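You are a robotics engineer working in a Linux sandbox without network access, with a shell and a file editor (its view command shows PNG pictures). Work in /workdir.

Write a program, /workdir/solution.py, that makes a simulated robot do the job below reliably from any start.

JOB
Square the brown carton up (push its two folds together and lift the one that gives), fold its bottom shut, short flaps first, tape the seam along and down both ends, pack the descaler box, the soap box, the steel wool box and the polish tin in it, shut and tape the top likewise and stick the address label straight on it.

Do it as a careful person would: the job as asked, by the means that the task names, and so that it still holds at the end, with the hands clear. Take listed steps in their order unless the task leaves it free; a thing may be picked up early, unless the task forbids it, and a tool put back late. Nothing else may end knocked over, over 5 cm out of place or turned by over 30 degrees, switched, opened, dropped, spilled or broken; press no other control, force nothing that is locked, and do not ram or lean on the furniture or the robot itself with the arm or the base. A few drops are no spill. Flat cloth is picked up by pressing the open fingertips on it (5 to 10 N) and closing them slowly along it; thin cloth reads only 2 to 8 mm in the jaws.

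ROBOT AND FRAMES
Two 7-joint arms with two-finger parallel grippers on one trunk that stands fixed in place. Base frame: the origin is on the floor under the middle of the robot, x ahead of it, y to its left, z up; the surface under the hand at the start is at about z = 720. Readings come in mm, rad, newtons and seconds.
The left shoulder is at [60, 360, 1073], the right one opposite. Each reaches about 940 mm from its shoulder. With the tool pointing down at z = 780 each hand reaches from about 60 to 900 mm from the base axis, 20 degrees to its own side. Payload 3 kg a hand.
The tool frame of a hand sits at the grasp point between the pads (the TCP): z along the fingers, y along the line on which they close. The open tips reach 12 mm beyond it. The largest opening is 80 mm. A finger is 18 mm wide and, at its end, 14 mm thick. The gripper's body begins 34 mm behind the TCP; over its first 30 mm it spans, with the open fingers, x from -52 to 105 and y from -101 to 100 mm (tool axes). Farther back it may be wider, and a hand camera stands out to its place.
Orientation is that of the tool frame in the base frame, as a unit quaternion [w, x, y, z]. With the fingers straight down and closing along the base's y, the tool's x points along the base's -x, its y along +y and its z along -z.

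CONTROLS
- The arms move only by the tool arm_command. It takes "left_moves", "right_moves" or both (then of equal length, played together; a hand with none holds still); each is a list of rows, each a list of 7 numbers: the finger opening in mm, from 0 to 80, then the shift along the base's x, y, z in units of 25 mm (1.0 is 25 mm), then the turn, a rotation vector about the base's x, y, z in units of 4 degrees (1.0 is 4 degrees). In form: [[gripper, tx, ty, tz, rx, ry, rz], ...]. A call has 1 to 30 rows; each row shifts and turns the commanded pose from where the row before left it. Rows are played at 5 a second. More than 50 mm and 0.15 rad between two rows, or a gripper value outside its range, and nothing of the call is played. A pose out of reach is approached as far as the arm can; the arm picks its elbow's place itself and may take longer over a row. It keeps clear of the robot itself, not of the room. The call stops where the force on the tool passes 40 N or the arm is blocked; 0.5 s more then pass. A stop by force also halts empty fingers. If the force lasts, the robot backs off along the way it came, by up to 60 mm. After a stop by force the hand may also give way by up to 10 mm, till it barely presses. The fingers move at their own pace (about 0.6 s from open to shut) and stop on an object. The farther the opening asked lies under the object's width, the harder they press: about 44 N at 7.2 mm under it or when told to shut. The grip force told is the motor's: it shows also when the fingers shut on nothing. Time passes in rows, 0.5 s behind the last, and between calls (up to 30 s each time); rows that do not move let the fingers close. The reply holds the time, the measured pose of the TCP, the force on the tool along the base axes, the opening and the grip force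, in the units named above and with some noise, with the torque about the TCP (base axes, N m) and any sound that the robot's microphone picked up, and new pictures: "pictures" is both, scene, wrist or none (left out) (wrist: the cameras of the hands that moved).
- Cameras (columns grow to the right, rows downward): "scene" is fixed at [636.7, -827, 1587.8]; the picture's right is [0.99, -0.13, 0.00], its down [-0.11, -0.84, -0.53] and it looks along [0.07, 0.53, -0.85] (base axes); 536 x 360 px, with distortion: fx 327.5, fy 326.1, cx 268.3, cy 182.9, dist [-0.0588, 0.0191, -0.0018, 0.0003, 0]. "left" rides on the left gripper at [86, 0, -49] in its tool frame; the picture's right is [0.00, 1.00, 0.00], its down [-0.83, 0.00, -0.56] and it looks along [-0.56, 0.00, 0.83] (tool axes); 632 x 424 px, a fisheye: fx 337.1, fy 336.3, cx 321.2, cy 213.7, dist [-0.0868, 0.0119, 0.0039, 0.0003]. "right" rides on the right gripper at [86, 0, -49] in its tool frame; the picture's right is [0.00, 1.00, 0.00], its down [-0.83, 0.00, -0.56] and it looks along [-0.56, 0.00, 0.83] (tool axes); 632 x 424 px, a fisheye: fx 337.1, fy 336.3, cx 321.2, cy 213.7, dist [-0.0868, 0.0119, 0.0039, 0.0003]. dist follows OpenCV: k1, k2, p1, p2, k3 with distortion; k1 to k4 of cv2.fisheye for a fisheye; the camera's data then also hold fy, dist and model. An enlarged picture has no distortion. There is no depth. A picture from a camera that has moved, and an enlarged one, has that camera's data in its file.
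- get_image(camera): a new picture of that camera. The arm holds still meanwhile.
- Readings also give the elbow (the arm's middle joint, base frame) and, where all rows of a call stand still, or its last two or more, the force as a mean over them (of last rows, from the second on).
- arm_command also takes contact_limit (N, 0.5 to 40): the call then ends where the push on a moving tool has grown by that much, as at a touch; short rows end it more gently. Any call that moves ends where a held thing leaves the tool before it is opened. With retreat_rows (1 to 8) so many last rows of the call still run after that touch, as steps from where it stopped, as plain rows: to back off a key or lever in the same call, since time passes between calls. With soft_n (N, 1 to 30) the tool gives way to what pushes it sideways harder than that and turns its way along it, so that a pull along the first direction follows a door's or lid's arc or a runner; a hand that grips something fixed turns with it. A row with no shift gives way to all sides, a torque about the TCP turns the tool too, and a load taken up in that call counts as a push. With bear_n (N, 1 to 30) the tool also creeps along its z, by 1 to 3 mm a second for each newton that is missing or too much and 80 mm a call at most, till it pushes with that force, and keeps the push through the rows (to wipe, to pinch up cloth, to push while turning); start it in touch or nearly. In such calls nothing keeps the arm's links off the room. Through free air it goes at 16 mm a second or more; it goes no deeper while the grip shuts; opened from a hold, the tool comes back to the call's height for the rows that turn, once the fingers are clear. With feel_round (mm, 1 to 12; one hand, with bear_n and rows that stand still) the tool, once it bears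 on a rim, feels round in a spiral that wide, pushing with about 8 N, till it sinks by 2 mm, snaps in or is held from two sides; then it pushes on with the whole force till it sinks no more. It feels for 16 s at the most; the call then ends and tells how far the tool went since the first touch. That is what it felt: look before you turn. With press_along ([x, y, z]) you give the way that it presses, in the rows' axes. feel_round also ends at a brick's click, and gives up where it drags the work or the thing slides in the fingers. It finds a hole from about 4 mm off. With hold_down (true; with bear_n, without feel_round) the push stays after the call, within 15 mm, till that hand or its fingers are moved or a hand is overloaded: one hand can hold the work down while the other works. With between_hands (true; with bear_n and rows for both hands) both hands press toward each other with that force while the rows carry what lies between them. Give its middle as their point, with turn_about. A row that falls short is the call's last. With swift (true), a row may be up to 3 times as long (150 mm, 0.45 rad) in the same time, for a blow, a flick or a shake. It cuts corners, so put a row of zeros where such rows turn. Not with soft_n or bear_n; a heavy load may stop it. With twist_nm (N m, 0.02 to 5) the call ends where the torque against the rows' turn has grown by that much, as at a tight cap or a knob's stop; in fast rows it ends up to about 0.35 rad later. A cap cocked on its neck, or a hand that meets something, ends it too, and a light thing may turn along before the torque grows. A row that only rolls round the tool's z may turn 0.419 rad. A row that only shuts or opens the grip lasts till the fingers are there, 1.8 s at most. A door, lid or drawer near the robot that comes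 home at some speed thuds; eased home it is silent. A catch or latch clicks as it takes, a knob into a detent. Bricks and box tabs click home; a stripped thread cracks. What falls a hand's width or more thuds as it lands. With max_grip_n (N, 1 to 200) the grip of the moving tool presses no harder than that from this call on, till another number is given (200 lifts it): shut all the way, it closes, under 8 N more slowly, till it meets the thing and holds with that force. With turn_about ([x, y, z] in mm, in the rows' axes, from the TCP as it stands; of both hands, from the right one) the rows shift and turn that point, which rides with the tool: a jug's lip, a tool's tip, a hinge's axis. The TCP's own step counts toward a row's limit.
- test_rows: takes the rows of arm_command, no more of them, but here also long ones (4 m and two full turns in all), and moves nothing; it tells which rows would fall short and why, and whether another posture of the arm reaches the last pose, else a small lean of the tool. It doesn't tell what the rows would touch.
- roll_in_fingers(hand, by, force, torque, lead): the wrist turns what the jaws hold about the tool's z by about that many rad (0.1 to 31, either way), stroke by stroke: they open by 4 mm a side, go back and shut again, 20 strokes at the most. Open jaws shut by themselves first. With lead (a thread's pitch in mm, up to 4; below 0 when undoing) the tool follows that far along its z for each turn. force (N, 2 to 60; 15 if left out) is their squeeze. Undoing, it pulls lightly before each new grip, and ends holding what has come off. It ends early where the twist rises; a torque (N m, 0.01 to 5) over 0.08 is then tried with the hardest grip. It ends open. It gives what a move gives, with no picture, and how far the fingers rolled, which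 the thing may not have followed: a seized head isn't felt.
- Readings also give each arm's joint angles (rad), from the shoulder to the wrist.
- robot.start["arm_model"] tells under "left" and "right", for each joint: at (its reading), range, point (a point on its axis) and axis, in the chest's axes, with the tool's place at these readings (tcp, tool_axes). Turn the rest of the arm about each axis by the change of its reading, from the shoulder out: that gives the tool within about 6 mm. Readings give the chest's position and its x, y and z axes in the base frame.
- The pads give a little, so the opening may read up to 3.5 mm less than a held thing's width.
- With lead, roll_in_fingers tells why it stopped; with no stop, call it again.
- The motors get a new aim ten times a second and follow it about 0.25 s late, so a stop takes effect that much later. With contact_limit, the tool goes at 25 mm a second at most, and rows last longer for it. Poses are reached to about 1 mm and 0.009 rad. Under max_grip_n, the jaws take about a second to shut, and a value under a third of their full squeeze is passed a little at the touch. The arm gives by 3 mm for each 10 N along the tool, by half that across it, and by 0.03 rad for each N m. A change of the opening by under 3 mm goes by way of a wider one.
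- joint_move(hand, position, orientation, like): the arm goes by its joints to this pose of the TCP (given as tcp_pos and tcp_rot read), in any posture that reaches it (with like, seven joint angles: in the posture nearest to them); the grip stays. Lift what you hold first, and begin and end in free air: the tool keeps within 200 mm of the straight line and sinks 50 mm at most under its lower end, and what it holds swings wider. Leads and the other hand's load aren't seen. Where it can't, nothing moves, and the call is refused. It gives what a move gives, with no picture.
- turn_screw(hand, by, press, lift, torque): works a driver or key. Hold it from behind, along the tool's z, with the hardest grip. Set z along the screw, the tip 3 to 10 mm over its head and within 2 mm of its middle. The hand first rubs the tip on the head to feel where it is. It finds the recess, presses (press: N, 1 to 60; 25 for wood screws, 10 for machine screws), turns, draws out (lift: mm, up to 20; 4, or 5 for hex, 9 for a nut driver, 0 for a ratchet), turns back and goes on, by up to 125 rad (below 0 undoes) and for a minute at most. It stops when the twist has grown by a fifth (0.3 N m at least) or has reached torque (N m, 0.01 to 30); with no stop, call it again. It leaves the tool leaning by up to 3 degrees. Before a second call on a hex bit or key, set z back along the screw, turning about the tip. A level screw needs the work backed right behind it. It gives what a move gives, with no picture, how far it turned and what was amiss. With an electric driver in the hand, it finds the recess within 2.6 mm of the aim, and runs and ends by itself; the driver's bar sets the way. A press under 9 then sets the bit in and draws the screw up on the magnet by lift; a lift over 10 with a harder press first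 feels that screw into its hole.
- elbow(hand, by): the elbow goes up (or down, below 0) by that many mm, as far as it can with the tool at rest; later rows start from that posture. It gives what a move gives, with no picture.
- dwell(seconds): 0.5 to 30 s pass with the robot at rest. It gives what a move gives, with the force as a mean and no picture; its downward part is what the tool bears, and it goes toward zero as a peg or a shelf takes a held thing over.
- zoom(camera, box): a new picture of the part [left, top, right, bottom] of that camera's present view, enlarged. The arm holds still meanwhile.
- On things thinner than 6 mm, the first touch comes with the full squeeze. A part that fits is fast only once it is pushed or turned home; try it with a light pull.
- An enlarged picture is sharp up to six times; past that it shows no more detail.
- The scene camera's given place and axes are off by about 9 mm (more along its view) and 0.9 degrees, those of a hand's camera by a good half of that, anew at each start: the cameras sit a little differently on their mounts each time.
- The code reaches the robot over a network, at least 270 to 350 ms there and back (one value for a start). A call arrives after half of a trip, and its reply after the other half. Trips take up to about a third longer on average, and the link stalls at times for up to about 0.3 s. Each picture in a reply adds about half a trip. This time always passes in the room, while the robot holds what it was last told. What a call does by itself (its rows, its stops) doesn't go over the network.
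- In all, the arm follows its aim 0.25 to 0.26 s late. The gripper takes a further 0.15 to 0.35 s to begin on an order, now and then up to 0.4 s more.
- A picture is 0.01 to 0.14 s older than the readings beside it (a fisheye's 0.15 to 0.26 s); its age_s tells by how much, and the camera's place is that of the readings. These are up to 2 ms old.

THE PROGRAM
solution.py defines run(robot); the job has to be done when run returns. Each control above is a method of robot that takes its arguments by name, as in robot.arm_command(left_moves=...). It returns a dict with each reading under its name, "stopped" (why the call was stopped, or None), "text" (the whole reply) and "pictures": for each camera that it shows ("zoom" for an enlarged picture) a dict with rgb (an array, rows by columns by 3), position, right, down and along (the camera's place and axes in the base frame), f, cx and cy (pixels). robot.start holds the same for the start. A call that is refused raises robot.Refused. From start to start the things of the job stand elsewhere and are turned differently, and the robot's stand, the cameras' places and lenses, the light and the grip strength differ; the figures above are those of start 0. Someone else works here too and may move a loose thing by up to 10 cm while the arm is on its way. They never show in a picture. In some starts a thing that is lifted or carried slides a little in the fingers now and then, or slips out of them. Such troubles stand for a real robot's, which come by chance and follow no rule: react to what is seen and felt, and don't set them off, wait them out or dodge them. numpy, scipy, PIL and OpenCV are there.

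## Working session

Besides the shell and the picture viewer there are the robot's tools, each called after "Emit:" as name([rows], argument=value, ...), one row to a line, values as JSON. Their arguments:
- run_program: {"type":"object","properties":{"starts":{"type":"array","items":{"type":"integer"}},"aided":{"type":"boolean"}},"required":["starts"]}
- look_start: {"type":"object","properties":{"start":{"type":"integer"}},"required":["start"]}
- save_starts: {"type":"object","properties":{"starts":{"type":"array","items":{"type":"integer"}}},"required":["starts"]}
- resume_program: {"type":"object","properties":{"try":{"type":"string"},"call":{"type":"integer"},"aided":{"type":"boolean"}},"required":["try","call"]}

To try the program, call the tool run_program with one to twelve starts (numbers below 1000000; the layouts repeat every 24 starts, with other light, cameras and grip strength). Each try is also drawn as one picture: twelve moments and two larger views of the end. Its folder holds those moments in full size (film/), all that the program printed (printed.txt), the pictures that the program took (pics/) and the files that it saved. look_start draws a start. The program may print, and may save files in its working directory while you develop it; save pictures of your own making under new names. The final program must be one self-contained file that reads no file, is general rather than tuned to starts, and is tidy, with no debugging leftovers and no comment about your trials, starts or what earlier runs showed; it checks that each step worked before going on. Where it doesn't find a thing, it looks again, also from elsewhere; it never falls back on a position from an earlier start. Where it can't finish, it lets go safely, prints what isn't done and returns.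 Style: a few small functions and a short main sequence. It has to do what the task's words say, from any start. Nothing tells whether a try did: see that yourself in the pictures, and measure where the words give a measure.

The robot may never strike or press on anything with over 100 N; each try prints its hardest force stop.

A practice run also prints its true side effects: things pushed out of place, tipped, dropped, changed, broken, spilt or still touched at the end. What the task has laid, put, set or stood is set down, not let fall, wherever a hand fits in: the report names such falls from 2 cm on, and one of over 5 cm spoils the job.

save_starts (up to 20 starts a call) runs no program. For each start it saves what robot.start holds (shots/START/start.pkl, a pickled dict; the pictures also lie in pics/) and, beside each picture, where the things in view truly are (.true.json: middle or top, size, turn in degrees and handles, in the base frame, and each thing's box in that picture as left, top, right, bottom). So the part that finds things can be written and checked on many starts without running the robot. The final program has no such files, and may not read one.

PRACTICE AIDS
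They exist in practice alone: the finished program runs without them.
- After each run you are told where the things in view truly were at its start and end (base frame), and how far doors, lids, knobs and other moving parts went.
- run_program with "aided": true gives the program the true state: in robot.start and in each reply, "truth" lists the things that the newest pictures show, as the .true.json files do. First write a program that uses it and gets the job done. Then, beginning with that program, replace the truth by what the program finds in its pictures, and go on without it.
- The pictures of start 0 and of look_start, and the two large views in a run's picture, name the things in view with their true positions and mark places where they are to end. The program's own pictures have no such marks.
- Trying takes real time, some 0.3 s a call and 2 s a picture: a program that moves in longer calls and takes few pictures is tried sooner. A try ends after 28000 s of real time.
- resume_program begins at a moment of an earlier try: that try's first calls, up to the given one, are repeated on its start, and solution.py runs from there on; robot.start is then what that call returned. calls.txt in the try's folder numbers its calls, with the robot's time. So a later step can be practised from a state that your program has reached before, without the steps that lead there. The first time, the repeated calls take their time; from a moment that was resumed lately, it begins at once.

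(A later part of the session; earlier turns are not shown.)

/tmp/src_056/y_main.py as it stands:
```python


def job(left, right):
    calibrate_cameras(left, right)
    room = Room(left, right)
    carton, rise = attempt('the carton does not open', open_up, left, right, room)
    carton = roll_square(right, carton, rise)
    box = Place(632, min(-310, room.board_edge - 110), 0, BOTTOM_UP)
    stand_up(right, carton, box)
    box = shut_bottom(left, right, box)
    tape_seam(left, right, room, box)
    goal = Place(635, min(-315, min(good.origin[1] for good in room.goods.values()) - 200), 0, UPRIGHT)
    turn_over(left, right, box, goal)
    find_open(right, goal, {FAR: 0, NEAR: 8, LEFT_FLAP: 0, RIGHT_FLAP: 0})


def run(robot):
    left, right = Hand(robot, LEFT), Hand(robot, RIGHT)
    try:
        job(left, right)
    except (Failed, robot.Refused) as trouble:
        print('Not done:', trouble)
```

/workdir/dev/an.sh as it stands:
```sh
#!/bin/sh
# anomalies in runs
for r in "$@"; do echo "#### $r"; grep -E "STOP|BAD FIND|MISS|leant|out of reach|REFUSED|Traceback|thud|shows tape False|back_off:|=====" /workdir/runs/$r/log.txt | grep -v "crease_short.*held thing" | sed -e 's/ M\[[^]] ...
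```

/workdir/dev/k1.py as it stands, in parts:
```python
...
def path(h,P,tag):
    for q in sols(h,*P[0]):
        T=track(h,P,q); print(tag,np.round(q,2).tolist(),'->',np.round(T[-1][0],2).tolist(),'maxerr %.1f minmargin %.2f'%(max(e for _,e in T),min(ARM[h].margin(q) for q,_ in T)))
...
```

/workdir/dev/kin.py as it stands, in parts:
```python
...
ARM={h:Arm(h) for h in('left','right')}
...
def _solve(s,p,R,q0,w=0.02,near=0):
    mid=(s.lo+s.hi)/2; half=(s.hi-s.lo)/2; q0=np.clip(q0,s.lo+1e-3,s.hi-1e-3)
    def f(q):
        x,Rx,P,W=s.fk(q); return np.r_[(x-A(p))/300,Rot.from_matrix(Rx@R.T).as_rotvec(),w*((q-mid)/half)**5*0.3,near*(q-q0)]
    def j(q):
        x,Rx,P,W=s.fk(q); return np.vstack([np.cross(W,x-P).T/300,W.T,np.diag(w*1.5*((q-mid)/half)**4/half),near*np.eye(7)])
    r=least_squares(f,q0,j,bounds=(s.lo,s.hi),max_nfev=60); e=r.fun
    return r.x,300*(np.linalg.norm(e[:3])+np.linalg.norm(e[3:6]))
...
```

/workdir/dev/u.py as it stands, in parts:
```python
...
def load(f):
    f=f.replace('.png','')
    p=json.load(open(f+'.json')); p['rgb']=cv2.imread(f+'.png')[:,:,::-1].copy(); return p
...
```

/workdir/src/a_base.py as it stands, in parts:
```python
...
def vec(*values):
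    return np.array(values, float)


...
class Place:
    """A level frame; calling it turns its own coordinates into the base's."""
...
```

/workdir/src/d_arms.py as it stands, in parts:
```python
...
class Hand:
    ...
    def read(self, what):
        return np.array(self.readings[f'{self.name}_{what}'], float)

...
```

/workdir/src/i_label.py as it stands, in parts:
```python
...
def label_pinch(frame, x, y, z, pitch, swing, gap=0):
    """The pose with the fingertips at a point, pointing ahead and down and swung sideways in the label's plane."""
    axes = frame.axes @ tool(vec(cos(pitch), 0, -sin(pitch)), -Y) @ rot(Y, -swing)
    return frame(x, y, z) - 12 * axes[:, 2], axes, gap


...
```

```bash
cd /workdir && for f in runs/085*/log.txt; do echo "## $f"; awk '/lay_label/,0' $f | sed -e 's/ M\[[^]]*\]//g' -e 's/ q\[[^]]*\]//g' -e 's/  */ /g' -e "s/'//g" -e 's/stick_label.//' -e 's/^[0-9]* [0-9]*s //' | grep -v "brightness\| label\|lift_off" | cut -c1-150 | tr '\n' '|' | sed -e 's/[a-z_/]*:[0-9]* //g'; echo; done
```

```text
## runs/085_start145/log.txt
r[628,-212,849] F[0,0,1] g0.2 |r[589,-214,758] F[0,0,0] g0.2 |l[480,260,1080] F[0,0,0] g0.0 |J l[678,8,927] F[0,0,0] g0.0 |l[678,9,948] F[0,0,0] g0.0 |l[678,-194,768] F[0,0,-1] g0.0 |l[676,-195,747] F[0,0,0] g0.0 touch |B l[679,-195,746] F[0,0,10] g0.0 |r[591,-212,764] F[0,0,0] g12.1 |r[529,-213,801] F[0,0,0] g12.1 |r[538,-213,941] F[0,0,0] g12.1 |J l[480,260,1080] F[0,1,1] g0.0 |J r[658,-255,965] F[0,0,0] g12.1 |r[658,-236,974] F[1,0,0] g79.7 |LAID [-34.4 40. 6. ] -90.0 2 [730.0, 733.0] ([689.0, -226.0, 722.0], -89.0, 0) {178}|end|
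## runs/085_start158/log.txt
r[593,-214,851] F[0,0,0] g0.3 |r[560,-213,759] F[0,1,-1] g0.3 |l[480,260,1080] F[-1,0,0] g0.0 |J l[646,8,927] F[0,0,0] g0.0 |l[647,8,950] F[-1,0,0] g0.0 |l[644,-193,766] F[0,1,0] g0.0 |l[645,-194,745] F[-1,0,0] g0.0 touch |B l[646,-194,745] F[-1,1,11] g0.0 |r[558,-212,762] F[-1,0,1] g11.7 |r[499,-214,801] F[0,-1,0] g11.7 |r[509,-214,942] F[1,0,0] g11.7 |J l[480,260,1080] F[0,0,0] g0.0 |J r[627,-255,965] F[0,0,1] g11.7 |r[627,-234,975] F[0,0,0] g80.1 |LAID [-26.6 40. 6. ] -90.0 2 [729.0, 733.0] ([657.0, -255.0, 722.0], -89.0, 0) {178}|end|
## runs/085_start169/log.txt
r[625,-212,851] F[0,0,0] g0.3 |r[591,-214,759] F[1,1,-1] g0.3 |l[480,260,1080] F[0,0,-1] g0.2 |J l[679,8,927] F[0,0,-1] g0.2 |l[679,8,949] F[1,1,0] g0.2 |l[676,-192,767] F[1,0,0] g0.2 |l[676,-193,747] F[0,0,0] g0.2 touch |B l[678,-193,746] F[0,0,12] g0.2 |r[591,-213,763] F[-1,0,0] g12.3 |r[530,-214,801] F[-1,0,0] g12.3 |r[540,-213,941] F[-1,0,0] g12.3 |J l[480,260,1080] F[0,0,0] g0.2 |J r[658,-255,965] F[0,1,0] g12.3 |r[658,-235,975] F[0,0,-1] g79.7 |LAID [-27.4 40. 7. ] -90.0 2 [730.0, 734.0] ([686.0, -226.0, 722.0], -89.0, 0) {178}|end|
## runs/085_start182/log.txt
r[592,-213,851] F[1,0,0] g0.3 |r[558,-213,758] F[0,0,0] g0.3 |l[480,260,1080] F[0,-1,1] g0.0 |J l[646,8,927] F[0,0,0] g0.0 |l[645,8,949] F[0,0,1] g0.0 |l[645,-192,767] F[1,1,1] g0.0 |l[644,-192,745] F[0,1,1] g0.0 touch |B l[645,-193,745] F[0,0,9] g0.0 |r[557,-213,763] F[0,0,0] g12.1 |r[497,-213,801] F[0,0,1] g12.1 |r[508,-212,941] F[0,0,0] g12.1 |J l[480,260,1080] F[0,0,0] g0.0 |J r[626,-255,965] F[0,0,0] g12.1 |r[625,-235,976] F[-1,1,0] g79.7 |LAID [-29.4 41. 5. ] -91.0 2 [729.0, 732.0] ([653.0, -257.0, 722.0], -89.0, 0) {178}|end|
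```

```bash
cd /workdir; sh dev/an.sh $(cd runs; ls -d 082*) | grep -v "^=0@" | sed -e 's/=[0-9]@ [0-9]* //g' -e 's/the held thing left the tool.*/lost/' | grep -v "^ *$" | cut -c1-175
```

```text
#### 082_start145
311 741s level_short/fold_short:826 r[692,-354,901] F[0,-1,2] g0.0 STOP row 11 (right hand): lost
#### 082_start146
303 696s level_short/fold_short:826 r[591,-342,856] F[2,1,2] g0.2 STOP row 16 (right hand): lost
#### 082_start147
 BAD FIND
435 1010s stick_label/peel_label:1401 r[857,64,807] F[0,0,0] g40.0 TXT [right hand out of reach, : row 7 (row 7: the arm is stretched; short by 8.0 mm and 0.0 rad)]
436 1012s stick_label/peel_label:1402 r[858,62,808] F[-1,0,1] g34.7 TXT [right hand out of reach, : row 1 (row 1: the arm is stretched; short by 7.0 mm and 0.0 rad)]
#### 082_start148
 BAD FIND
 MISS find_laid_label the label on the carton was not found
 BAD FIND
#### 082_start149
#### 082_start151
#### 082_start153
 MISS find_laid_label the label on the carton was not found
 BAD FIND
#### 082_start154
#### 082_start157
#### 082_start158
#### 082_start159
REFUSED stick_label/peel_label:1399 joint_move it found no way there; nothing moved
#### 082_start161
 MISS find_laid_label the label on the carton was not found
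 BAD FIND
```

```bash
cd /workdir && cat > dev/t_reach.py <<'E'
import glob,sys; sys.path.insert(0,'dev')
import kin
from kin import ARM,_solve
exec(''.join(open(f).read() for f in sorted(glob.glob('/workdir/src/[a-y]_*.py'))))
for lab in ((907,71,6),(902,50,-7),(889,58,2),(857,102,1),(872,68,-18),(860,22,19)):
    L=Place(*lab,795); o=[]
    for pitch in (40,):
      for sw in (0,8,16,24,32):
        q=vec(0.3, 0.88, -0.02, 1.4, -1.42, 0.36, 0.18); last=None
        for x in range(-70,40,4):
            p,R,_=label_pinch(L,x,0,3,pitch,sw); q,e=_solve(ARM['right'],p,R,q,near=0.002)
            if e>1.5: break
            last=x,np.linalg.norm(p-207*R[:,2]-vec(60,-360,1073)),q[5]
        o.append('sw%d: %+d (d%.0f q6 %.1f)'%(sw,last[0]+31,last[1],last[2]))
    print(lab,*o)
print(ARM['right'].lo,ARM['right'].hi)
E
python3 dev/t_reach.py; python3 - <<'E'
import json,glob
o=set()
for f in glob.glob('/workdir/shots/*/pics/*.true.json')+glob.glob('/workdir/shots/*/*.true.json'):
    d=json.load(open(f)); d=d if isinstance(d,list) else d.get('things',[])
    for t in d:
        if t.get('name')=='address label': o.add((*t['centre'][:2],t['yaw']+90))
print(sorted(o))
E
```

```text
(907, 71, 6) sw0: -11 (d770 q6 0.3) sw8: -7 (d762 q6 0.2) sw16: -7 (d756 q6 0.1) sw24: -7 (d754 q6 0.1) sw32: -7 (d758 q6 0.2)
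(902, 50, -7) sw0: -11 (d781 q6 0.5) sw8: +1 (d772 q6 0.4) sw16: +5 (d761 q6 0.2) sw24: +5 (d752 q6 0.1) sw32: +5 (d749 q6 0.0)
(889, 58, 2) sw0: +9 (d772 q6 0.4) sw8: +13 (d762 q6 0.2) sw16: +17 (d757 q6 0.2) sw24: +17 (d754 q6 0.1) sw32: +17 (d755 q6 0.1)
(857, 102, 1) sw0: +13 (d776 q6 0.5) sw8: +21 (d767 q6 0.3) sw16: +25 (d759 q6 0.2) sw24: +25 (d753 q6 0.1) sw32: +21 (d749 q6 0.0)
(872, 68, -18) sw0: -19 (d793 q6 0.8) sw8: +5 (d783 q6 0.6) sw16: +21 (d772 q6 0.4) sw24: +25 (d759 q6 0.2) sw32: +25 (d748 q6 0.0)
[(847.0, -78.0, 11.0), (852.0, 66.0, -4.0), (857.0, 102.0, 1.0), (858.0, 61.0, 11.0), (860.0, 22.0, 19.0), (863.0, 94.0, 3.0), (864.0, 68.0, 1.0), (869.0, 77.0, 0.0), (872.0, 68.0, -18.0), (873.0, 31.0, 7.0), (874.0, -74.0, -7.0), (875.0, -74.0, 11.0), (879.0, 39.0, 14.0), (882.0, 62.0, -10.0), (884.0, 25.0, 0.0), (889.0, 58.0, 2.0), (892.0, 43.0, 3.0), (893.0, -43.0, -23.0), (902.0, -50.0, -10.0), (902.0, 50.0, -7.0), (907.0, 71.0, 6.0)]Traceback (most recent call last):
  File "/workdir/dev/t_reach.py", line 14, in <module>
    o.append('sw%d: %+d (d%.0f q6 %.1f)'%(sw,last[0]+31,last[1],last[2]))
                                             ~~~~^^^
TypeError: 'NoneType' object is not subscriptable
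```

```bash
cd /workdir && cat > dev/t_reach.py <<'E'
import glob,sys; sys.path.insert(0,'dev')
from kin import ARM,_solve
exec(''.join(open(f).read() for f in sorted(glob.glob('/workdir/src/[a-y]_*.py'))))
for lab in ((907,71,6),(902,50,-7),(872,68,-18),(860,22,19),(847,-78,11)):
  for pitch,y in ((40,0),(40,-20),(32,0),(48,0),(55,0)):
    L=Place(*lab,795); o=[]
    for sw in (0,8,16,24):
        q=vec(0.3, 0.88, -0.02, 1.4, -1.42, 0.36, 0.18); last=-99,0
        for x in range(-60,30,3):
            p,R,_=label_pinch(L,x,y,3,pitch,sw); q,e=_solve(ARM['right'],p,R,q,near=0.002)
            if e<1.5: last=x+31,q[5]
        o.append('sw%d: %+d (q6 %.1f)'%(sw,*last))
    print(lab,pitch,y,*o)
print(ARM['right'].lo,ARM['right'].hi)
E
python3 dev/t_reach.py
```

```text
(907, 71, 6) 40 0 sw0: -11 (q6 0.3) sw8: -8 (q6 0.2) sw16: -8 (q6 0.1) sw24: -8 (q6 0.1)
(907, 71, 6) 40 -20 sw0: -2 (q6 0.3) sw8: +1 (q6 0.2) sw16: +1 (q6 0.1) sw24: +1 (q6 0.1)
(907, 71, 6) 32 0 sw0: -8 (q6 0.2) sw8: -8 (q6 0.1) sw16: -11 (q6 -0.1) sw24: -11 (q6 -0.1)
(907, 71, 6) 48 0 sw0: -17 (q6 0.5) sw8: -11 (q6 0.4) sw16: -11 (q6 0.3) sw24: -8 (q6 0.3)
(907, 71, 6) 55 0 sw0: -29 (q6 0.6) sw8: -20 (q6 0.5) sw16: -17 (q6 0.4) sw24: -14 (q6 0.4)
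(902, 50, -7) 40 0 sw0: -11 (q6 0.5) sw8: +1 (q6 0.4) sw16: +4 (q6 0.2) sw24: +4 (q6 0.1)
(902, 50, -7) 40 -20 sw0: +7 (q6 0.5) sw8: +16 (q6 0.3) sw16: +19 (q6 0.2) sw24: +19 (q6 0.1)
(902, 50, -7) 32 0 sw0: -5 (q6 0.5) sw8: +4 (q6 0.3) sw16: +4 (q6 0.1) sw24: +1 (q6 -0.0)
(902, 50, -7) 48 0 sw0: -20 (q6 0.6) sw8: -5 (q6 0.5) sw16: +1 (q6 0.3) sw24: +4 (q6 0.2)
(902, 50, -7) 55 0 sw0: -29 (q6 0.7) sw8: -14 (q6 0.6) sw16: -5 (q6 0.5) sw24: -2 (q6 0.3)
(872, 68, -18) 40 0 sw0: -17 (q6 0.7) sw8: +7 (q6 0.6) sw16: +22 (q6 0.4) sw24: +28 (q6 0.2)
(872, 68, -18) 40 -20 sw0: +7 (q6 0.7) sw8: +31 (q6 0.5) sw16: +43 (q6 0.3) sw24: +46 (q6 0.2)
(872, 68, -18) 32 0 sw0: -14 (q6 0.7) sw8: +10 (q6 0.5) sw16: +25 (q6 0.3) sw24: +28 (q6 0.1)
(872, 68, -18) 48 0 sw0: -29 (q6 0.8) sw8: -2 (q6 0.6) sw16: +16 (q6 0.5) sw24: +25 (q6 0.3)
(872, 68, -18) 55 0 sw0: -99 (q6 0.0) sw8: -11 (q6 0.7) sw16: +7 (q6 0.5) sw24: +19 (q6 0.4)
(860, 22, 19) 40 0 sw0: +58 (q6 0.2) sw8: +58 (q6 0.1) sw16: +58 (q6 0.2) sw24: +58 (q6 0.3)
(860, 22, 19) 40 -20 sw0: +58 (q6 0.1) sw8: +58 (q6 0.1) sw16: +58 (q6 0.2) sw24: +58 (q6 0.3)
(860, 22, 19) 32 0 sw0: +58 (q6 0.0) sw8: +58 (q6 0.0) sw16: +58 (q6 0.1) sw24: +58 (q6 0.2)
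(860, 22, 19) 48 0 sw0: +55 (q6 0.4) sw8: +55 (q6 0.3) sw16: +55 (q6 0.4) sw24: +52 (q6 0.5)
(860, 22, 19) 55 0 sw0: +46 (q6 0.5) sw8: +46 (q6 0.5) sw16: +46 (q6 0.5) sw24: +43 (q6 0.6)
(847, -78, 11) 40 0 sw0: +58 (q6 0.1) sw8: +58 (q6 0.0) sw16: +58 (q6 -0.1) sw24: +58 (q6 -0.1)
(847, -78, 11) 40 -20 sw0: +58 (q6 0.1) sw8: +58 (q6 0.0) sw16: +58 (q6 -0.1) sw24: +58 (q6 -0.0)
(847, -78, 11) 32 0 sw0: +58 (q6 0.1) sw8: +58 (q6 -0.0) sw16: +58 (q6 -0.1) sw24: +58 (q6 -0.2)
(847, -78, 11) 48 0 sw0: +58 (q6 0.2) sw8: +58 (q6 0.1) sw16: +58 (q6 0.1) sw24: +58 (q6 0.2)
(847, -78, 11) 55 0 sw0: +58 (q6 0.3) sw8: +58 (q6 0.2) sw16: +58 (q6 0.2) sw24: +58 (q6 0.3)
[-2.9 -1.7 -2.9  0.1 -2.9 -0.6 -3.6] [2.9 1.7 2.9 3.  2.9 3.1 2.1]
```

```bash
cd /workdir; wc -l src/*.py; cat src/i_label.py; cat src/y_main.py
```

```text
   72 src/a_base.py
  192 src/b_vision.py
   83 src/c_things.py
  176 src/d_arms.py
  247 src/e_square.py
  192 src/f_flaps.py
  199 src/g_tape.py
  217 src/h_pack.py
   73 src/i_label.py
   23 src/y_main.py
 1474 total


# ---------------------------------------------------------------- the label

def label_pinch(frame, x, y, z, pitch, swing, gap=0):
    """The pose with the fingertips at a point, pointing ahead and down and swung sideways in the label's plane."""
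    axes = frame.axes @ tool(vec(cos(pitch), 0, -sin(pitch)), -Y) @ rot(Y, -swing)
    return frame(x, y, z) - 12 * axes[:, 2], axes, gap


def brightness(view, label):
    return np.nanmedian(view.colours(patch(label, (-20, 45), (-28, 28), 0)))


def peel_label(left, right, room):
    """Pinches the label's free end, past the pads' groove, and peels it off the feeder, which then shows dark."""
    room.label = label = find_label(right, room.label, 15, 8)
    before = brightness(right.view, label)
    room.swing = next((a for a in (0, 8, 16) if right.reaches(*label_pinch(label, -26, 10, 15, 40, a)[:2])), 24)

    def tip(x, z, gap=0):
        return label_pinch(label, x, 0, z, 40, room.swing, gap)
    right.move(vec(660, -220, 1040), DOWN, 40)
    right.jump(*label_pinch(Place(710, -200, -15), 0, 0, 275, 40, 0)[:2], [0.3, 0.3, -0.1, 2.1, -1.55, 0.3, 0.3])
    right.follow([tip(-103, 90, 40), tip(-83, 4, 40)], tail=2)
    right.move(*tip(-31, 3, 40), step=8, tail=2)
    right.follow([tip(-31, 3 + 11.5 * t, 40 - 40 * t) for t in np.arange(1, 9) / 8], tail=5, max_grip_n=200)
    right.follow([tip(-41, 30), tip(-62, 70)], step=6, brushing=True)
    right.move(*tip(-108, 140), step=15, tail=1, brushing=True)
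    if brightness(right.look(), label) < 0.6 * before:
        return True
    right.release(40)
    right.go_home(vec(660, -220, 1040))
    return False


def lay_label(left, right, room):
    """Lays the label on the left top flap; the left hand holds it there while the right finger comes off its glue."""
    def tip(x, z, gap=0):
        return label_pinch(room.carton, x, 42, z + 6.5, 50, room.swing, gap)
    right.follow([tip(-20, 150), tip(-25, 110)], step=25, tail=2, brushing=True)
    right.follow([tip(-25, 85), tip(-40, 62), tip(-53, 42), tip(-60, 18)], step=6, tail=2, brushing=True)
    left_beside(left, room.carton, 20)
    press_at(left, room.carton, 18, 62, 10)
    right.follow([tip(-60, 19 + gap / 4, gap) for gap in (4, 8, 12)], tail=3, brushing=True)
    right.follow([tip(-105, 22, 12), tip(-120, 60, 12)], step=4, brushing=True)
    right.move(*tip(-110, 200, 12))
    lift_off(left)
    left.go_home(vec(480, 260, 1080))
    right.go_home(room.carton(0, 0, 240))


def find_laid_label(right, room):
    room.carton = box = find_shut(right, room.carton)
    poses = [overhead(*box(dx, dy, 200), box.yaw - 90, 20) for dx, dy in ((0, 20), (-40, -20), (30, 40))]
    place = Place(*box(-26, 42, 0)[:2], box.yaw, box.origin[2] + 7)
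    label = seek(right, 'the label on the carton', LABEL, place, 25, 12, 0.52, poses)
    if not label.near(place, 30, 8):
        raise Failed('the label does not lie straight on the flap')
    return label


def stick_label(left, right, room):
    left.go_home(vec(480, 260, 1080))
    attempt('the label does not come off the feeder', peel_label, left, right, room)
    lay_label(left, right, room)
    label = find_laid_label(right, room)
    for x in (44, 15, -15, -44):
        right.move(label(x, 0, 28), label.axes @ DOWN, 30, tail=1)
        right.touch(-26 * Z, 7, 3)
        right.shift(18 * Z)
    right.shift(100 * Z)
    find_laid_label(right, room)


# ---------------------------------------------------------------- the job

STEPS = (('square the carton up', square_up), ('fold the bottom shut', shut_bottom), ('tape the bottom', tape_seam),
         ('turn the carton over', turn_over), ('pack the goods', pack_goods), ('fold the top shut', shut_top),
         ('tape the top', tape_seam), ('stick the label on', stick_label))


def run(robot):
    left, right = Hand(robot, LEFT), Hand(robot, RIGHT)
    to_do = list(STEPS)
    try:
        calibrate_cameras(left, right)
        room = Room(left, right)
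        while to_do:
            to_do[0][1](left, right, room)
            del to_do[0]
    except (Failed, robot.Refused) as trouble:
        print(f'Stopped: {trouble}. Not done:', ', '.join(what for what, _ in to_do))
        for hand in (right, left):
            with contextlib.suppress(Failed, robot.Refused):
                hand.withdraw()
```

```bash
cd /workdir; cat src/a_base.py; cat src/d_arms.py; cat dev/x_label.py; cat dev/mk.sh
```

```text
"""Squares a flat carton up, shuts and tapes its bottom, packs it, shuts and tapes its top and labels it.

Lengths are in mm, angles in degrees, forces in N. A carton's own frame has x along its seam.
"""
import contextlib
import itertools
import re

import cv2
import numpy as np
from scipy.ndimage import gaussian_filter
from scipy.optimize import least_squares
from scipy.spatial.transform import Rotation

LEFT, RIGHT = 'left', 'right'
X, Y, Z = np.eye(3)
TABLE = 720.0


class Failed(Exception):
    """A step that could not be done."""


def vec(*values):
    return np.array(values, float)


def unit(v):
    return v / np.linalg.norm(v, axis=-1, keepdims=True)


def sin(angle):
    return np.sin(np.radians(angle))


def cos(angle):
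    return np.cos(np.radians(angle))


def rot(axis, angle):
    return Rotation.from_rotvec(unit(axis) * np.radians(angle)).as_matrix()


def tool(fingers, camera):
    """The tool's axes, given where its fingers point and on which side its camera is."""
    z = unit(fingers)
    x = unit(camera - (camera @ z) * z)
    return np.column_stack([x, np.cross(z, x), z])


def wrap(angle, period=360):
    return (angle + period / 2) % period - period / 2


DOWN, CAMERA_LEFT, CAMERA_RIGHT = tool(-Z, -X), tool(-Z, Y), tool(-Z, -Y)


class Place:
    """A level frame; calling it turns its own coordinates into the base's."""

    def __init__(self, x, y, yaw, z=TABLE, score=0.0):
        self.origin, self.yaw, self.axes, self.score = vec(x, y, z), yaw, rot(Z, yaw), score

    def __call__(self, x, y, z):
        return self.origin + self.axes @ vec(x, y, z)

    def local(self, point):
        return (point - self.origin) @ self.axes

    def near(self, other, shift, turn):
        return np.linalg.norm((self.origin - other.origin)[:2]) < shift and abs(wrap(self.yaw - other.yaw)) < turn



# ---------------------------------------------------------------- the arms

class Stopped(Failed):
    """A move that ended before its time."""


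class Short(Stopped):
    """A move that ended at a pose out of reach."""


class Hand:
    """One arm with its readings, the pose that it was last told, and its camera."""

    def __init__(self, robot, name):
        self.robot, self.name, self.side = robot, name, 1 if name == LEFT else -1
        self.readings, self.heard, self.mount = dict(robot.start), '', np.zeros(6)
        self.aim, self.gap, self.load, self.view = self.pose(), 80, False, None

    def read(self, what):
        return np.array(self.readings[f'{self.name}_{what}'], float)

    def pose(self):
        return self.read('tcp_pos'), Rotation.from_quat(np.roll(self.read('tcp_rot'), -1)).as_matrix()

    def call(self, control, **arguments):
        self.readings.update(getattr(self.robot, control)(**arguments))

    def follow(self, path, **options):
        return play({self: path}, **options)

    def move(self, position=None, axes=None, gap=None, **options):
        """Goes straight to a pose; a wide turn about the upright goes by way of the wrist's middle."""
        wide = axes is not None and axes[:2, 0] @ self.aim[1][:2, 0] < -0.3 and max(axes[2, 2], self.aim[1][2, 2]) < -0.5
        halfway = [((self.aim[0] + position) / 2, DOWN, gap)] if wide else []
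        return self.follow(halfway + [(position, axes, gap)], **options)

    def shift(self, offset, **options):
        return self.move(self.aim[0] + offset, **options)

    def rise(self, height, **options):
        self.shift(Z * max(height - self.aim[0][2], 0), **options)

    def touch(self, offset, force=4, step=4):
        """Moves on till something is felt, and tells whether anything was."""
        return self.shift(offset, step=step, contact_limit=force)

    def bear(self, force, along=-Z, offset=0, **options):
        """Presses with a force, on the spot or while moving, and keeps it up afterwards."""
        self.shift(offset, bear_n=force, press_along=list(along), hold_down=True, **options)

    def grip(self, least, most, force=200):
        """Shuts the fingers and tells whether they hold something of the expected thickness."""
        self.move(gap=0, tail=5, max_grip_n=force)
        self.load = bool(least < self.read('opening') < most)
        return self.load

    def release(self, gap):
        self.load = False
        self.move(gap=min(gap, 80), tail=3, brushing=True)

    def withdraw(self):
        """Sets down what the hand still holds and backs away."""
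        if self.load:
            self.touch(Z * (TABLE + 25 - self.aim[0][2]))
        self.release(self.read('opening') + 12)
        with contextlib.suppress(Short):
            self.shift(-45 * self.aim[1][:, 2], step=15, brushing=True)
        with contextlib.suppress(Short):
            self.rise(1020 if self.aim[1][2, 2] < -0.5 else 890, brushing=True)

    def back_off(self):
        self.withdraw()
        self.go_home(vec(560, self.aim[0][1], 1080))

    def jump(self, position, axes, like):
        """Goes to a pose by the joints, in the posture nearest to a given one, or else in a straight line."""
        try:
            self.call('joint_move', hand=self.name, position=list(position), like=like,
                      orientation=list(np.roll(Rotation.from_matrix(axes).as_quat(), 1)))
        except self.robot.Refused:
            self.move(position, axes, tail=1)
        self.aim = self.pose()
        if self.readings['stopped']:
            raise Stopped(self.readings['stopped'])

    def wait(self, seconds):
        self.call('dwell', seconds=seconds)

    def go_home(self, position):
        self.jump(position, DOWN, [0.44, 0.44, 0.07, 1.6, 0, 1.1, 0.5] if self.side > 0 else [-0.6, 0.2, 0, 1.7, 0, 1.1, -0.5])

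    def travel(self, position, axes, gap=None):
        """Moves through free air; an arm that has wound itself up on the way is unwound first."""
        try:
            self.move(position, axes, gap, tail=1)
        except Short:
            if self.reaches(position, axes) and not self.load:
                self.go_home(vec(560, self.aim[0][1], 1080))
                self.move(position, axes, gap, tail=1)

    def look(self, position=None, axes=None):
        if position is not None:
            with contextlib.suppress(Short):
                self.travel(position, axes, None if self.load else 80)
        self.call('get_image', camera=self.name)
        self.view = View(self.readings['pictures'][self.name], self.mount)
        return self.view

    def reaches(self, position, axes):
        return np.linalg.norm(position - 207 * axes[:, 2] - vec(60, 360 * self.side, 1073)) < 785


def row(before, after):
    """The command that leads from one (position, axes) to the next (position, axes, gap)."""
    turn = np.degrees(Rotation.from_matrix(after[1] @ before[1].T).as_rotvec())
    return [float(after[2]), *((after[0] - before[0]) / 25).tolist(), *(turn / 4).tolist()]


def in_steps(paths, step):
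    """Cuts the hands' paths of (position, axes, gap) into equally many short steps; None keeps a value."""
    steps = {hand: [(*hand.aim, hand.gap)] for hand in paths}
    for goals in zip(*paths.values()):
        goals = {hand: [old if new is None else new for old, new in zip(steps[hand][-1], goal)]
                 for hand, goal in zip(paths, goals)}
        turns = {hand: Rotation.from_matrix(goals[hand][1] @ steps[hand][-1][1].T).as_rotvec() for hand in paths}
        count = int(max(max(np.linalg.norm(goals[hand][0] - steps[hand][-1][0]) / step, np.linalg.norm(turns[hand]) / 0.14)
                        for hand in paths) - 1e-6) + 1
        for hand, (position, _, gap) in goals.items():
            start, axes, _ = steps[hand][-1]
            steps[hand] += [(start + (position - start) * t, Rotation.from_rotvec(turns[hand] * t).as_matrix() @ axes, gap)
                            for t in np.arange(1, count + 1) / count]
    return {hand: poses[1:] for hand, poses in steps.items()}


def play(paths, step=45, tail=0, brushing=False, **options):
    """Moves the hands along their paths together and tells whether a touch that was asked for ended it.

    Brushing fingers may lose what they touch and go on; any other stop raises Stopped."""
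    steps = {hand: poses + poses[-1:] * tail for hand, poses in in_steps(paths, step).items()}
    first = next(iter(paths))
    while steps[first]:
        moves = {f'{hand.name}_moves': [row(a, b) for a, b in zip([hand.aim] + poses, poses[:30])] for hand, poses in steps.items()}
        reply = first.robot.arm_command(**moves, **options)
        stopped, short = reply['stopped'] or '', ''.join(re.findall(r'\w+ hand out of reach.*', reply['text']))
        done, lost = int(re.search(r'row (\d+)|$', stopped + short).group(1) or 30), 'left the tool' in stopped
        for hand, poses in steps.items():
            hand.readings.update(reply)
            hand.heard += ''.join(re.findall(r'heard:.*', reply['text']))
            *hand.aim, hand.gap = poses[:done][-1]
            at_rest = tail and len(poses) <= 30 and np.linalg.norm(hand.read('contact_force')) < 2
            if stopped or at_rest or 'bear_n' in options or f'{hand.name} hand' in short:
                hand.aim = hand.pose()
            hand.load &= not (lost and f'{hand.name} hand' in stopped)
        if lost and brushing:
            return play({hand: poses[done:] or poses[-1:] for hand, poses in steps.items()}, step, 0, brushing, **options)
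        if stopped and (lost or 'contact_limit' not in options):
            raise Stopped(stopped)
        if short and not stopped and any(np.linalg.norm(poses[-1][0] - hand.aim[0]) > 15 for hand, poses in steps.items()):
            raise Short(short)
        if stopped or short:
            return bool(stopped)
        steps = {hand: poses[30:] for hand, poses in steps.items()}
    return False


def attempt(what, step, left, right, *arguments, tries=3):
    """Repeats a step till it reports success; after a move that was stopped the right hand backs away first."""
    for _ in range(tries):
        try:
            if step(left, right, *arguments):
                return
        except Stopped:
            right.back_off()
    raise Failed(what)
def find_laid_label(right, room):
    right.look(*overhead(*room.carton(0, 20, 250), -90, 20)); t = S.fresh['address label']; log('LAID', room.carton.local(vec(*t['centre'])), t['yaw'], t['tilt'], t['foot_top_z'], brief(S.fresh)); raise Failed('end')
def run(robot):
    global S
    S = Spy(robot); left, right = Hand(S, LEFT), Hand(S, RIGHT)
    try:
        calibrate_cameras(left, right); room = Room(left, right); log(show(room.carton))
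        room.carton = Place(room.carton.origin[0]-30, -255, 0, 725)
        stick_label(left, right, room)
    except Failed as e: log(e)
    except Exception: log(traceback.format_exc())
#!/bin/sh
# mk.sh [final]
cd /workdir
if [ "$1" = final ]; then cat src/[a-y]_*.py > solution.py; else cat src/[a-y]_*.py dev/z_dev.py $1 > solution.py; fi
python3 -m pyflakes solution.py 2>/dev/null; python3 -c "import runpy,os; os.chdir('/tmp'); runpy.run_path('/workdir/solution.py')"; wc -l solution.py
```

```bash
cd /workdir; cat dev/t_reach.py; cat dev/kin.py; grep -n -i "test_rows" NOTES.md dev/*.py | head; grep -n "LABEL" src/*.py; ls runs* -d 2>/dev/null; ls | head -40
```

```text
import glob,sys; sys.path.insert(0,'dev')
from kin import ARM,_solve
exec(''.join(open(f).read() for f in sorted(glob.glob('/workdir/src/[a-y]_*.py'))))
for lab in ((907,71,6),(902,50,-7),(872,68,-18),(860,22,19),(847,-78,11)):
  for pitch,y in ((40,0),(40,-20),(32,0),(48,0),(55,0)):
    L=Place(*lab,795); o=[]
    for sw in (0,8,16,24):
        q=vec(0.3, 0.88, -0.02, 1.4, -1.42, 0.36, 0.18); last=-99,0
        for x in range(-60,30,3):
            p,R,_=label_pinch(L,x,y,3,pitch,sw); q,e=_solve(ARM['right'],p,R,q,near=0.002)
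            if e<1.5: last=x+31,q[5]
        o.append('sw%d: %+d (q6 %.1f)'%(sw,*last))
    print(lab,pitch,y,*o)
print(ARM['right'].lo,ARM['right'].hi)
import sys,pickle; sys.path.insert(0,'/workdir/dev')
from lib0 import *
_s=pickle.load(open('/workdir/shots/0/start.pkl','rb'))
def rodr(a,t):
    K=np.array([[0,-a[2],a[1]],[a[2],0,-a[0]],[-a[1],a[0],0]]); return np.eye(3)+np.sin(t)*K+(1-np.cos(t))*K@K
class Arm:
    def __init__(s,h):
        m=_s['arm_model'][h]; s.h=h; s.at=A(m['at']); s.lo,s.hi=A(m['range']).T; s.pt=A(m['point'])+A(0,0,1073); s.ax=[unit(a) for a in m['axis']]
        s.tcp=A(m['tcp'])+A(0,0,1073); s.Rt=A(m['tool_axes']).T
    def fk(s,q):
        R=np.eye(3); t=np.zeros(3); P=[];W=[]
        for i in range(7):
            P.append(R@s.pt[i]+t); W.append(R@s.ax[i]); Ri=rodr(s.ax[i],q[i]-s.at[i])
            t=t+R@(s.pt[i]-Ri@s.pt[i]); R=R@Ri
        return R@s.tcp+t,R@s.Rt,np.array(P),np.array(W)
    def ik(s,p,R,q0=None,it=80):
        q=(s.at if q0 is None else A(q0)).copy(); mid=(s.lo+s.hi)/2; half=(s.hi-s.lo)/2
        for k in range(it):
            x,Rx,P,W=s.fk(q); e=np.r_[(A(p)-x)/300,Rot.from_matrix(R@Rx.T).as_rotvec()]
            if np.abs(e).max()<1e-3 and k>8: break
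            J=np.vstack([np.cross(W,x-P).T/300,W.T]); w=np.ones(7)
            for _ in range(2):
                Jw=J*w; Ji=Jw.T@np.linalg.inv(Jw@Jw.T+1e-3*np.eye(6)); g=-0.15*((q-mid)/half)**7*(k<it-15)
                dq=w*(Ji@e+(np.eye(7)-Ji@Jw)@g); w=np.where(((q<=s.lo)&(dq<0))|((q>=s.hi)&(dq>0)),0,w)
            q=np.clip(q+dq*min(1,0.3/max(np.abs(dq).max(),1e-9)),s.lo,s.hi)
        x,Rx,P,W=s.fk(q)
        return q,np.linalg.norm(A(p)-x)+300*np.linalg.norm(Rot.from_matrix(R@Rx.T).as_rotvec())
    def any(s,p,R,n=8):
        rng=np.random.default_rng(0); best=(None,1e9)
        for i in range(n):
            q0=s.at+(rng.normal(size=7)*A(.4,.3,.6,.3,1.2,.8,1.2) if i else 0); q,e=s.ik(p,R,np.clip(q0,s.lo,s.hi))
            if e<best[1]: best=(q,e)
            if e<2: break
        return best
    def margin(s,q): return np.minimum(q-s.lo,s.hi-q).min()
ARM={h:Arm(h) for h in('left','right')}
from scipy.optimize import least_squares
def _solve(s,p,R,q0,w=0.02,near=0):
    mid=(s.lo+s.hi)/2; half=(s.hi-s.lo)/2; q0=np.clip(q0,s.lo+1e-3,s.hi-1e-3)
    def f(q):
        x,Rx,P,W=s.fk(q); return np.r_[(x-A(p))/300,Rot.from_matrix(Rx@R.T).as_rotvec(),w*((q-mid)/half)**5*0.3,near*(q-q0)]
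    def j(q):
        x,Rx,P,W=s.fk(q); return np.vstack([np.cross(W,x-P).T/300,W.T,np.diag(w*1.5*((q-mid)/half)**4/half),near*np.eye(7)])
    r=least_squares(f,q0,j,bounds=(s.lo,s.hi),max_nfev=60); e=r.fun
    return r.x,300*(np.linalg.norm(e[:3])+np.linalg.norm(e[3:6]))
def sols(h,p,R,n=12):
    s=ARM[h]; rng=np.random.default_rng(0); out=[]
    for i in range(n):
        q0=s.at+(rng.normal(size=7)*A(.5,.3,.8,.3,1.5,.8,1.5) if i else 0); q,e=_solve(s,p,R,q0)
        if e<3 and all(np.abs(q-o).max()>.7 for o in out): out.append(q)
    return out
def track(h,poses,q):
    out=[]
    for p,R in poses:
        q,e=_solve(ARM[h],p,R,q,near=0.004); out.append((q,e))
    return out
def ps(h,p,R,tag=''):
    S=sols(h,p,R); print(tag,h,A(p),'NONE' if not S else '')
    for q in S: print('     ',np.round(q,2).tolist(),'margin %.2f'%ARM[h].margin(q),'elbow',ARM[h].fk(q)[2][3])
src/c_things.py:22:LABEL, LABEL_HEIGHT = rectangle(114, 76, 0), 795.0
src/e_square.py:46:    return seek(hand, 'the address label', LABEL, guess, reach, turn, 0.5, poses)
src/e_square.py:63:        self.label = find_label(left, Place(880, 20, 0, LABEL_HEIGHT), 120, 35)
src/h_pack.py:28:    return [(room.basket, 250, 145, BASKET_TOP), (feeder, 72, 60, LABEL_HEIGHT + 1), (room.carton, 128, 90, UPRIGHT + 90)] + [
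src/i_label.py:57:    label = seek(right, 'the label on the carton', LABEL, place, 25, 12, 0.52, poses)
runs
NOTES.md
dev
pics
runs
shots
solution.py
src
start0
view
```

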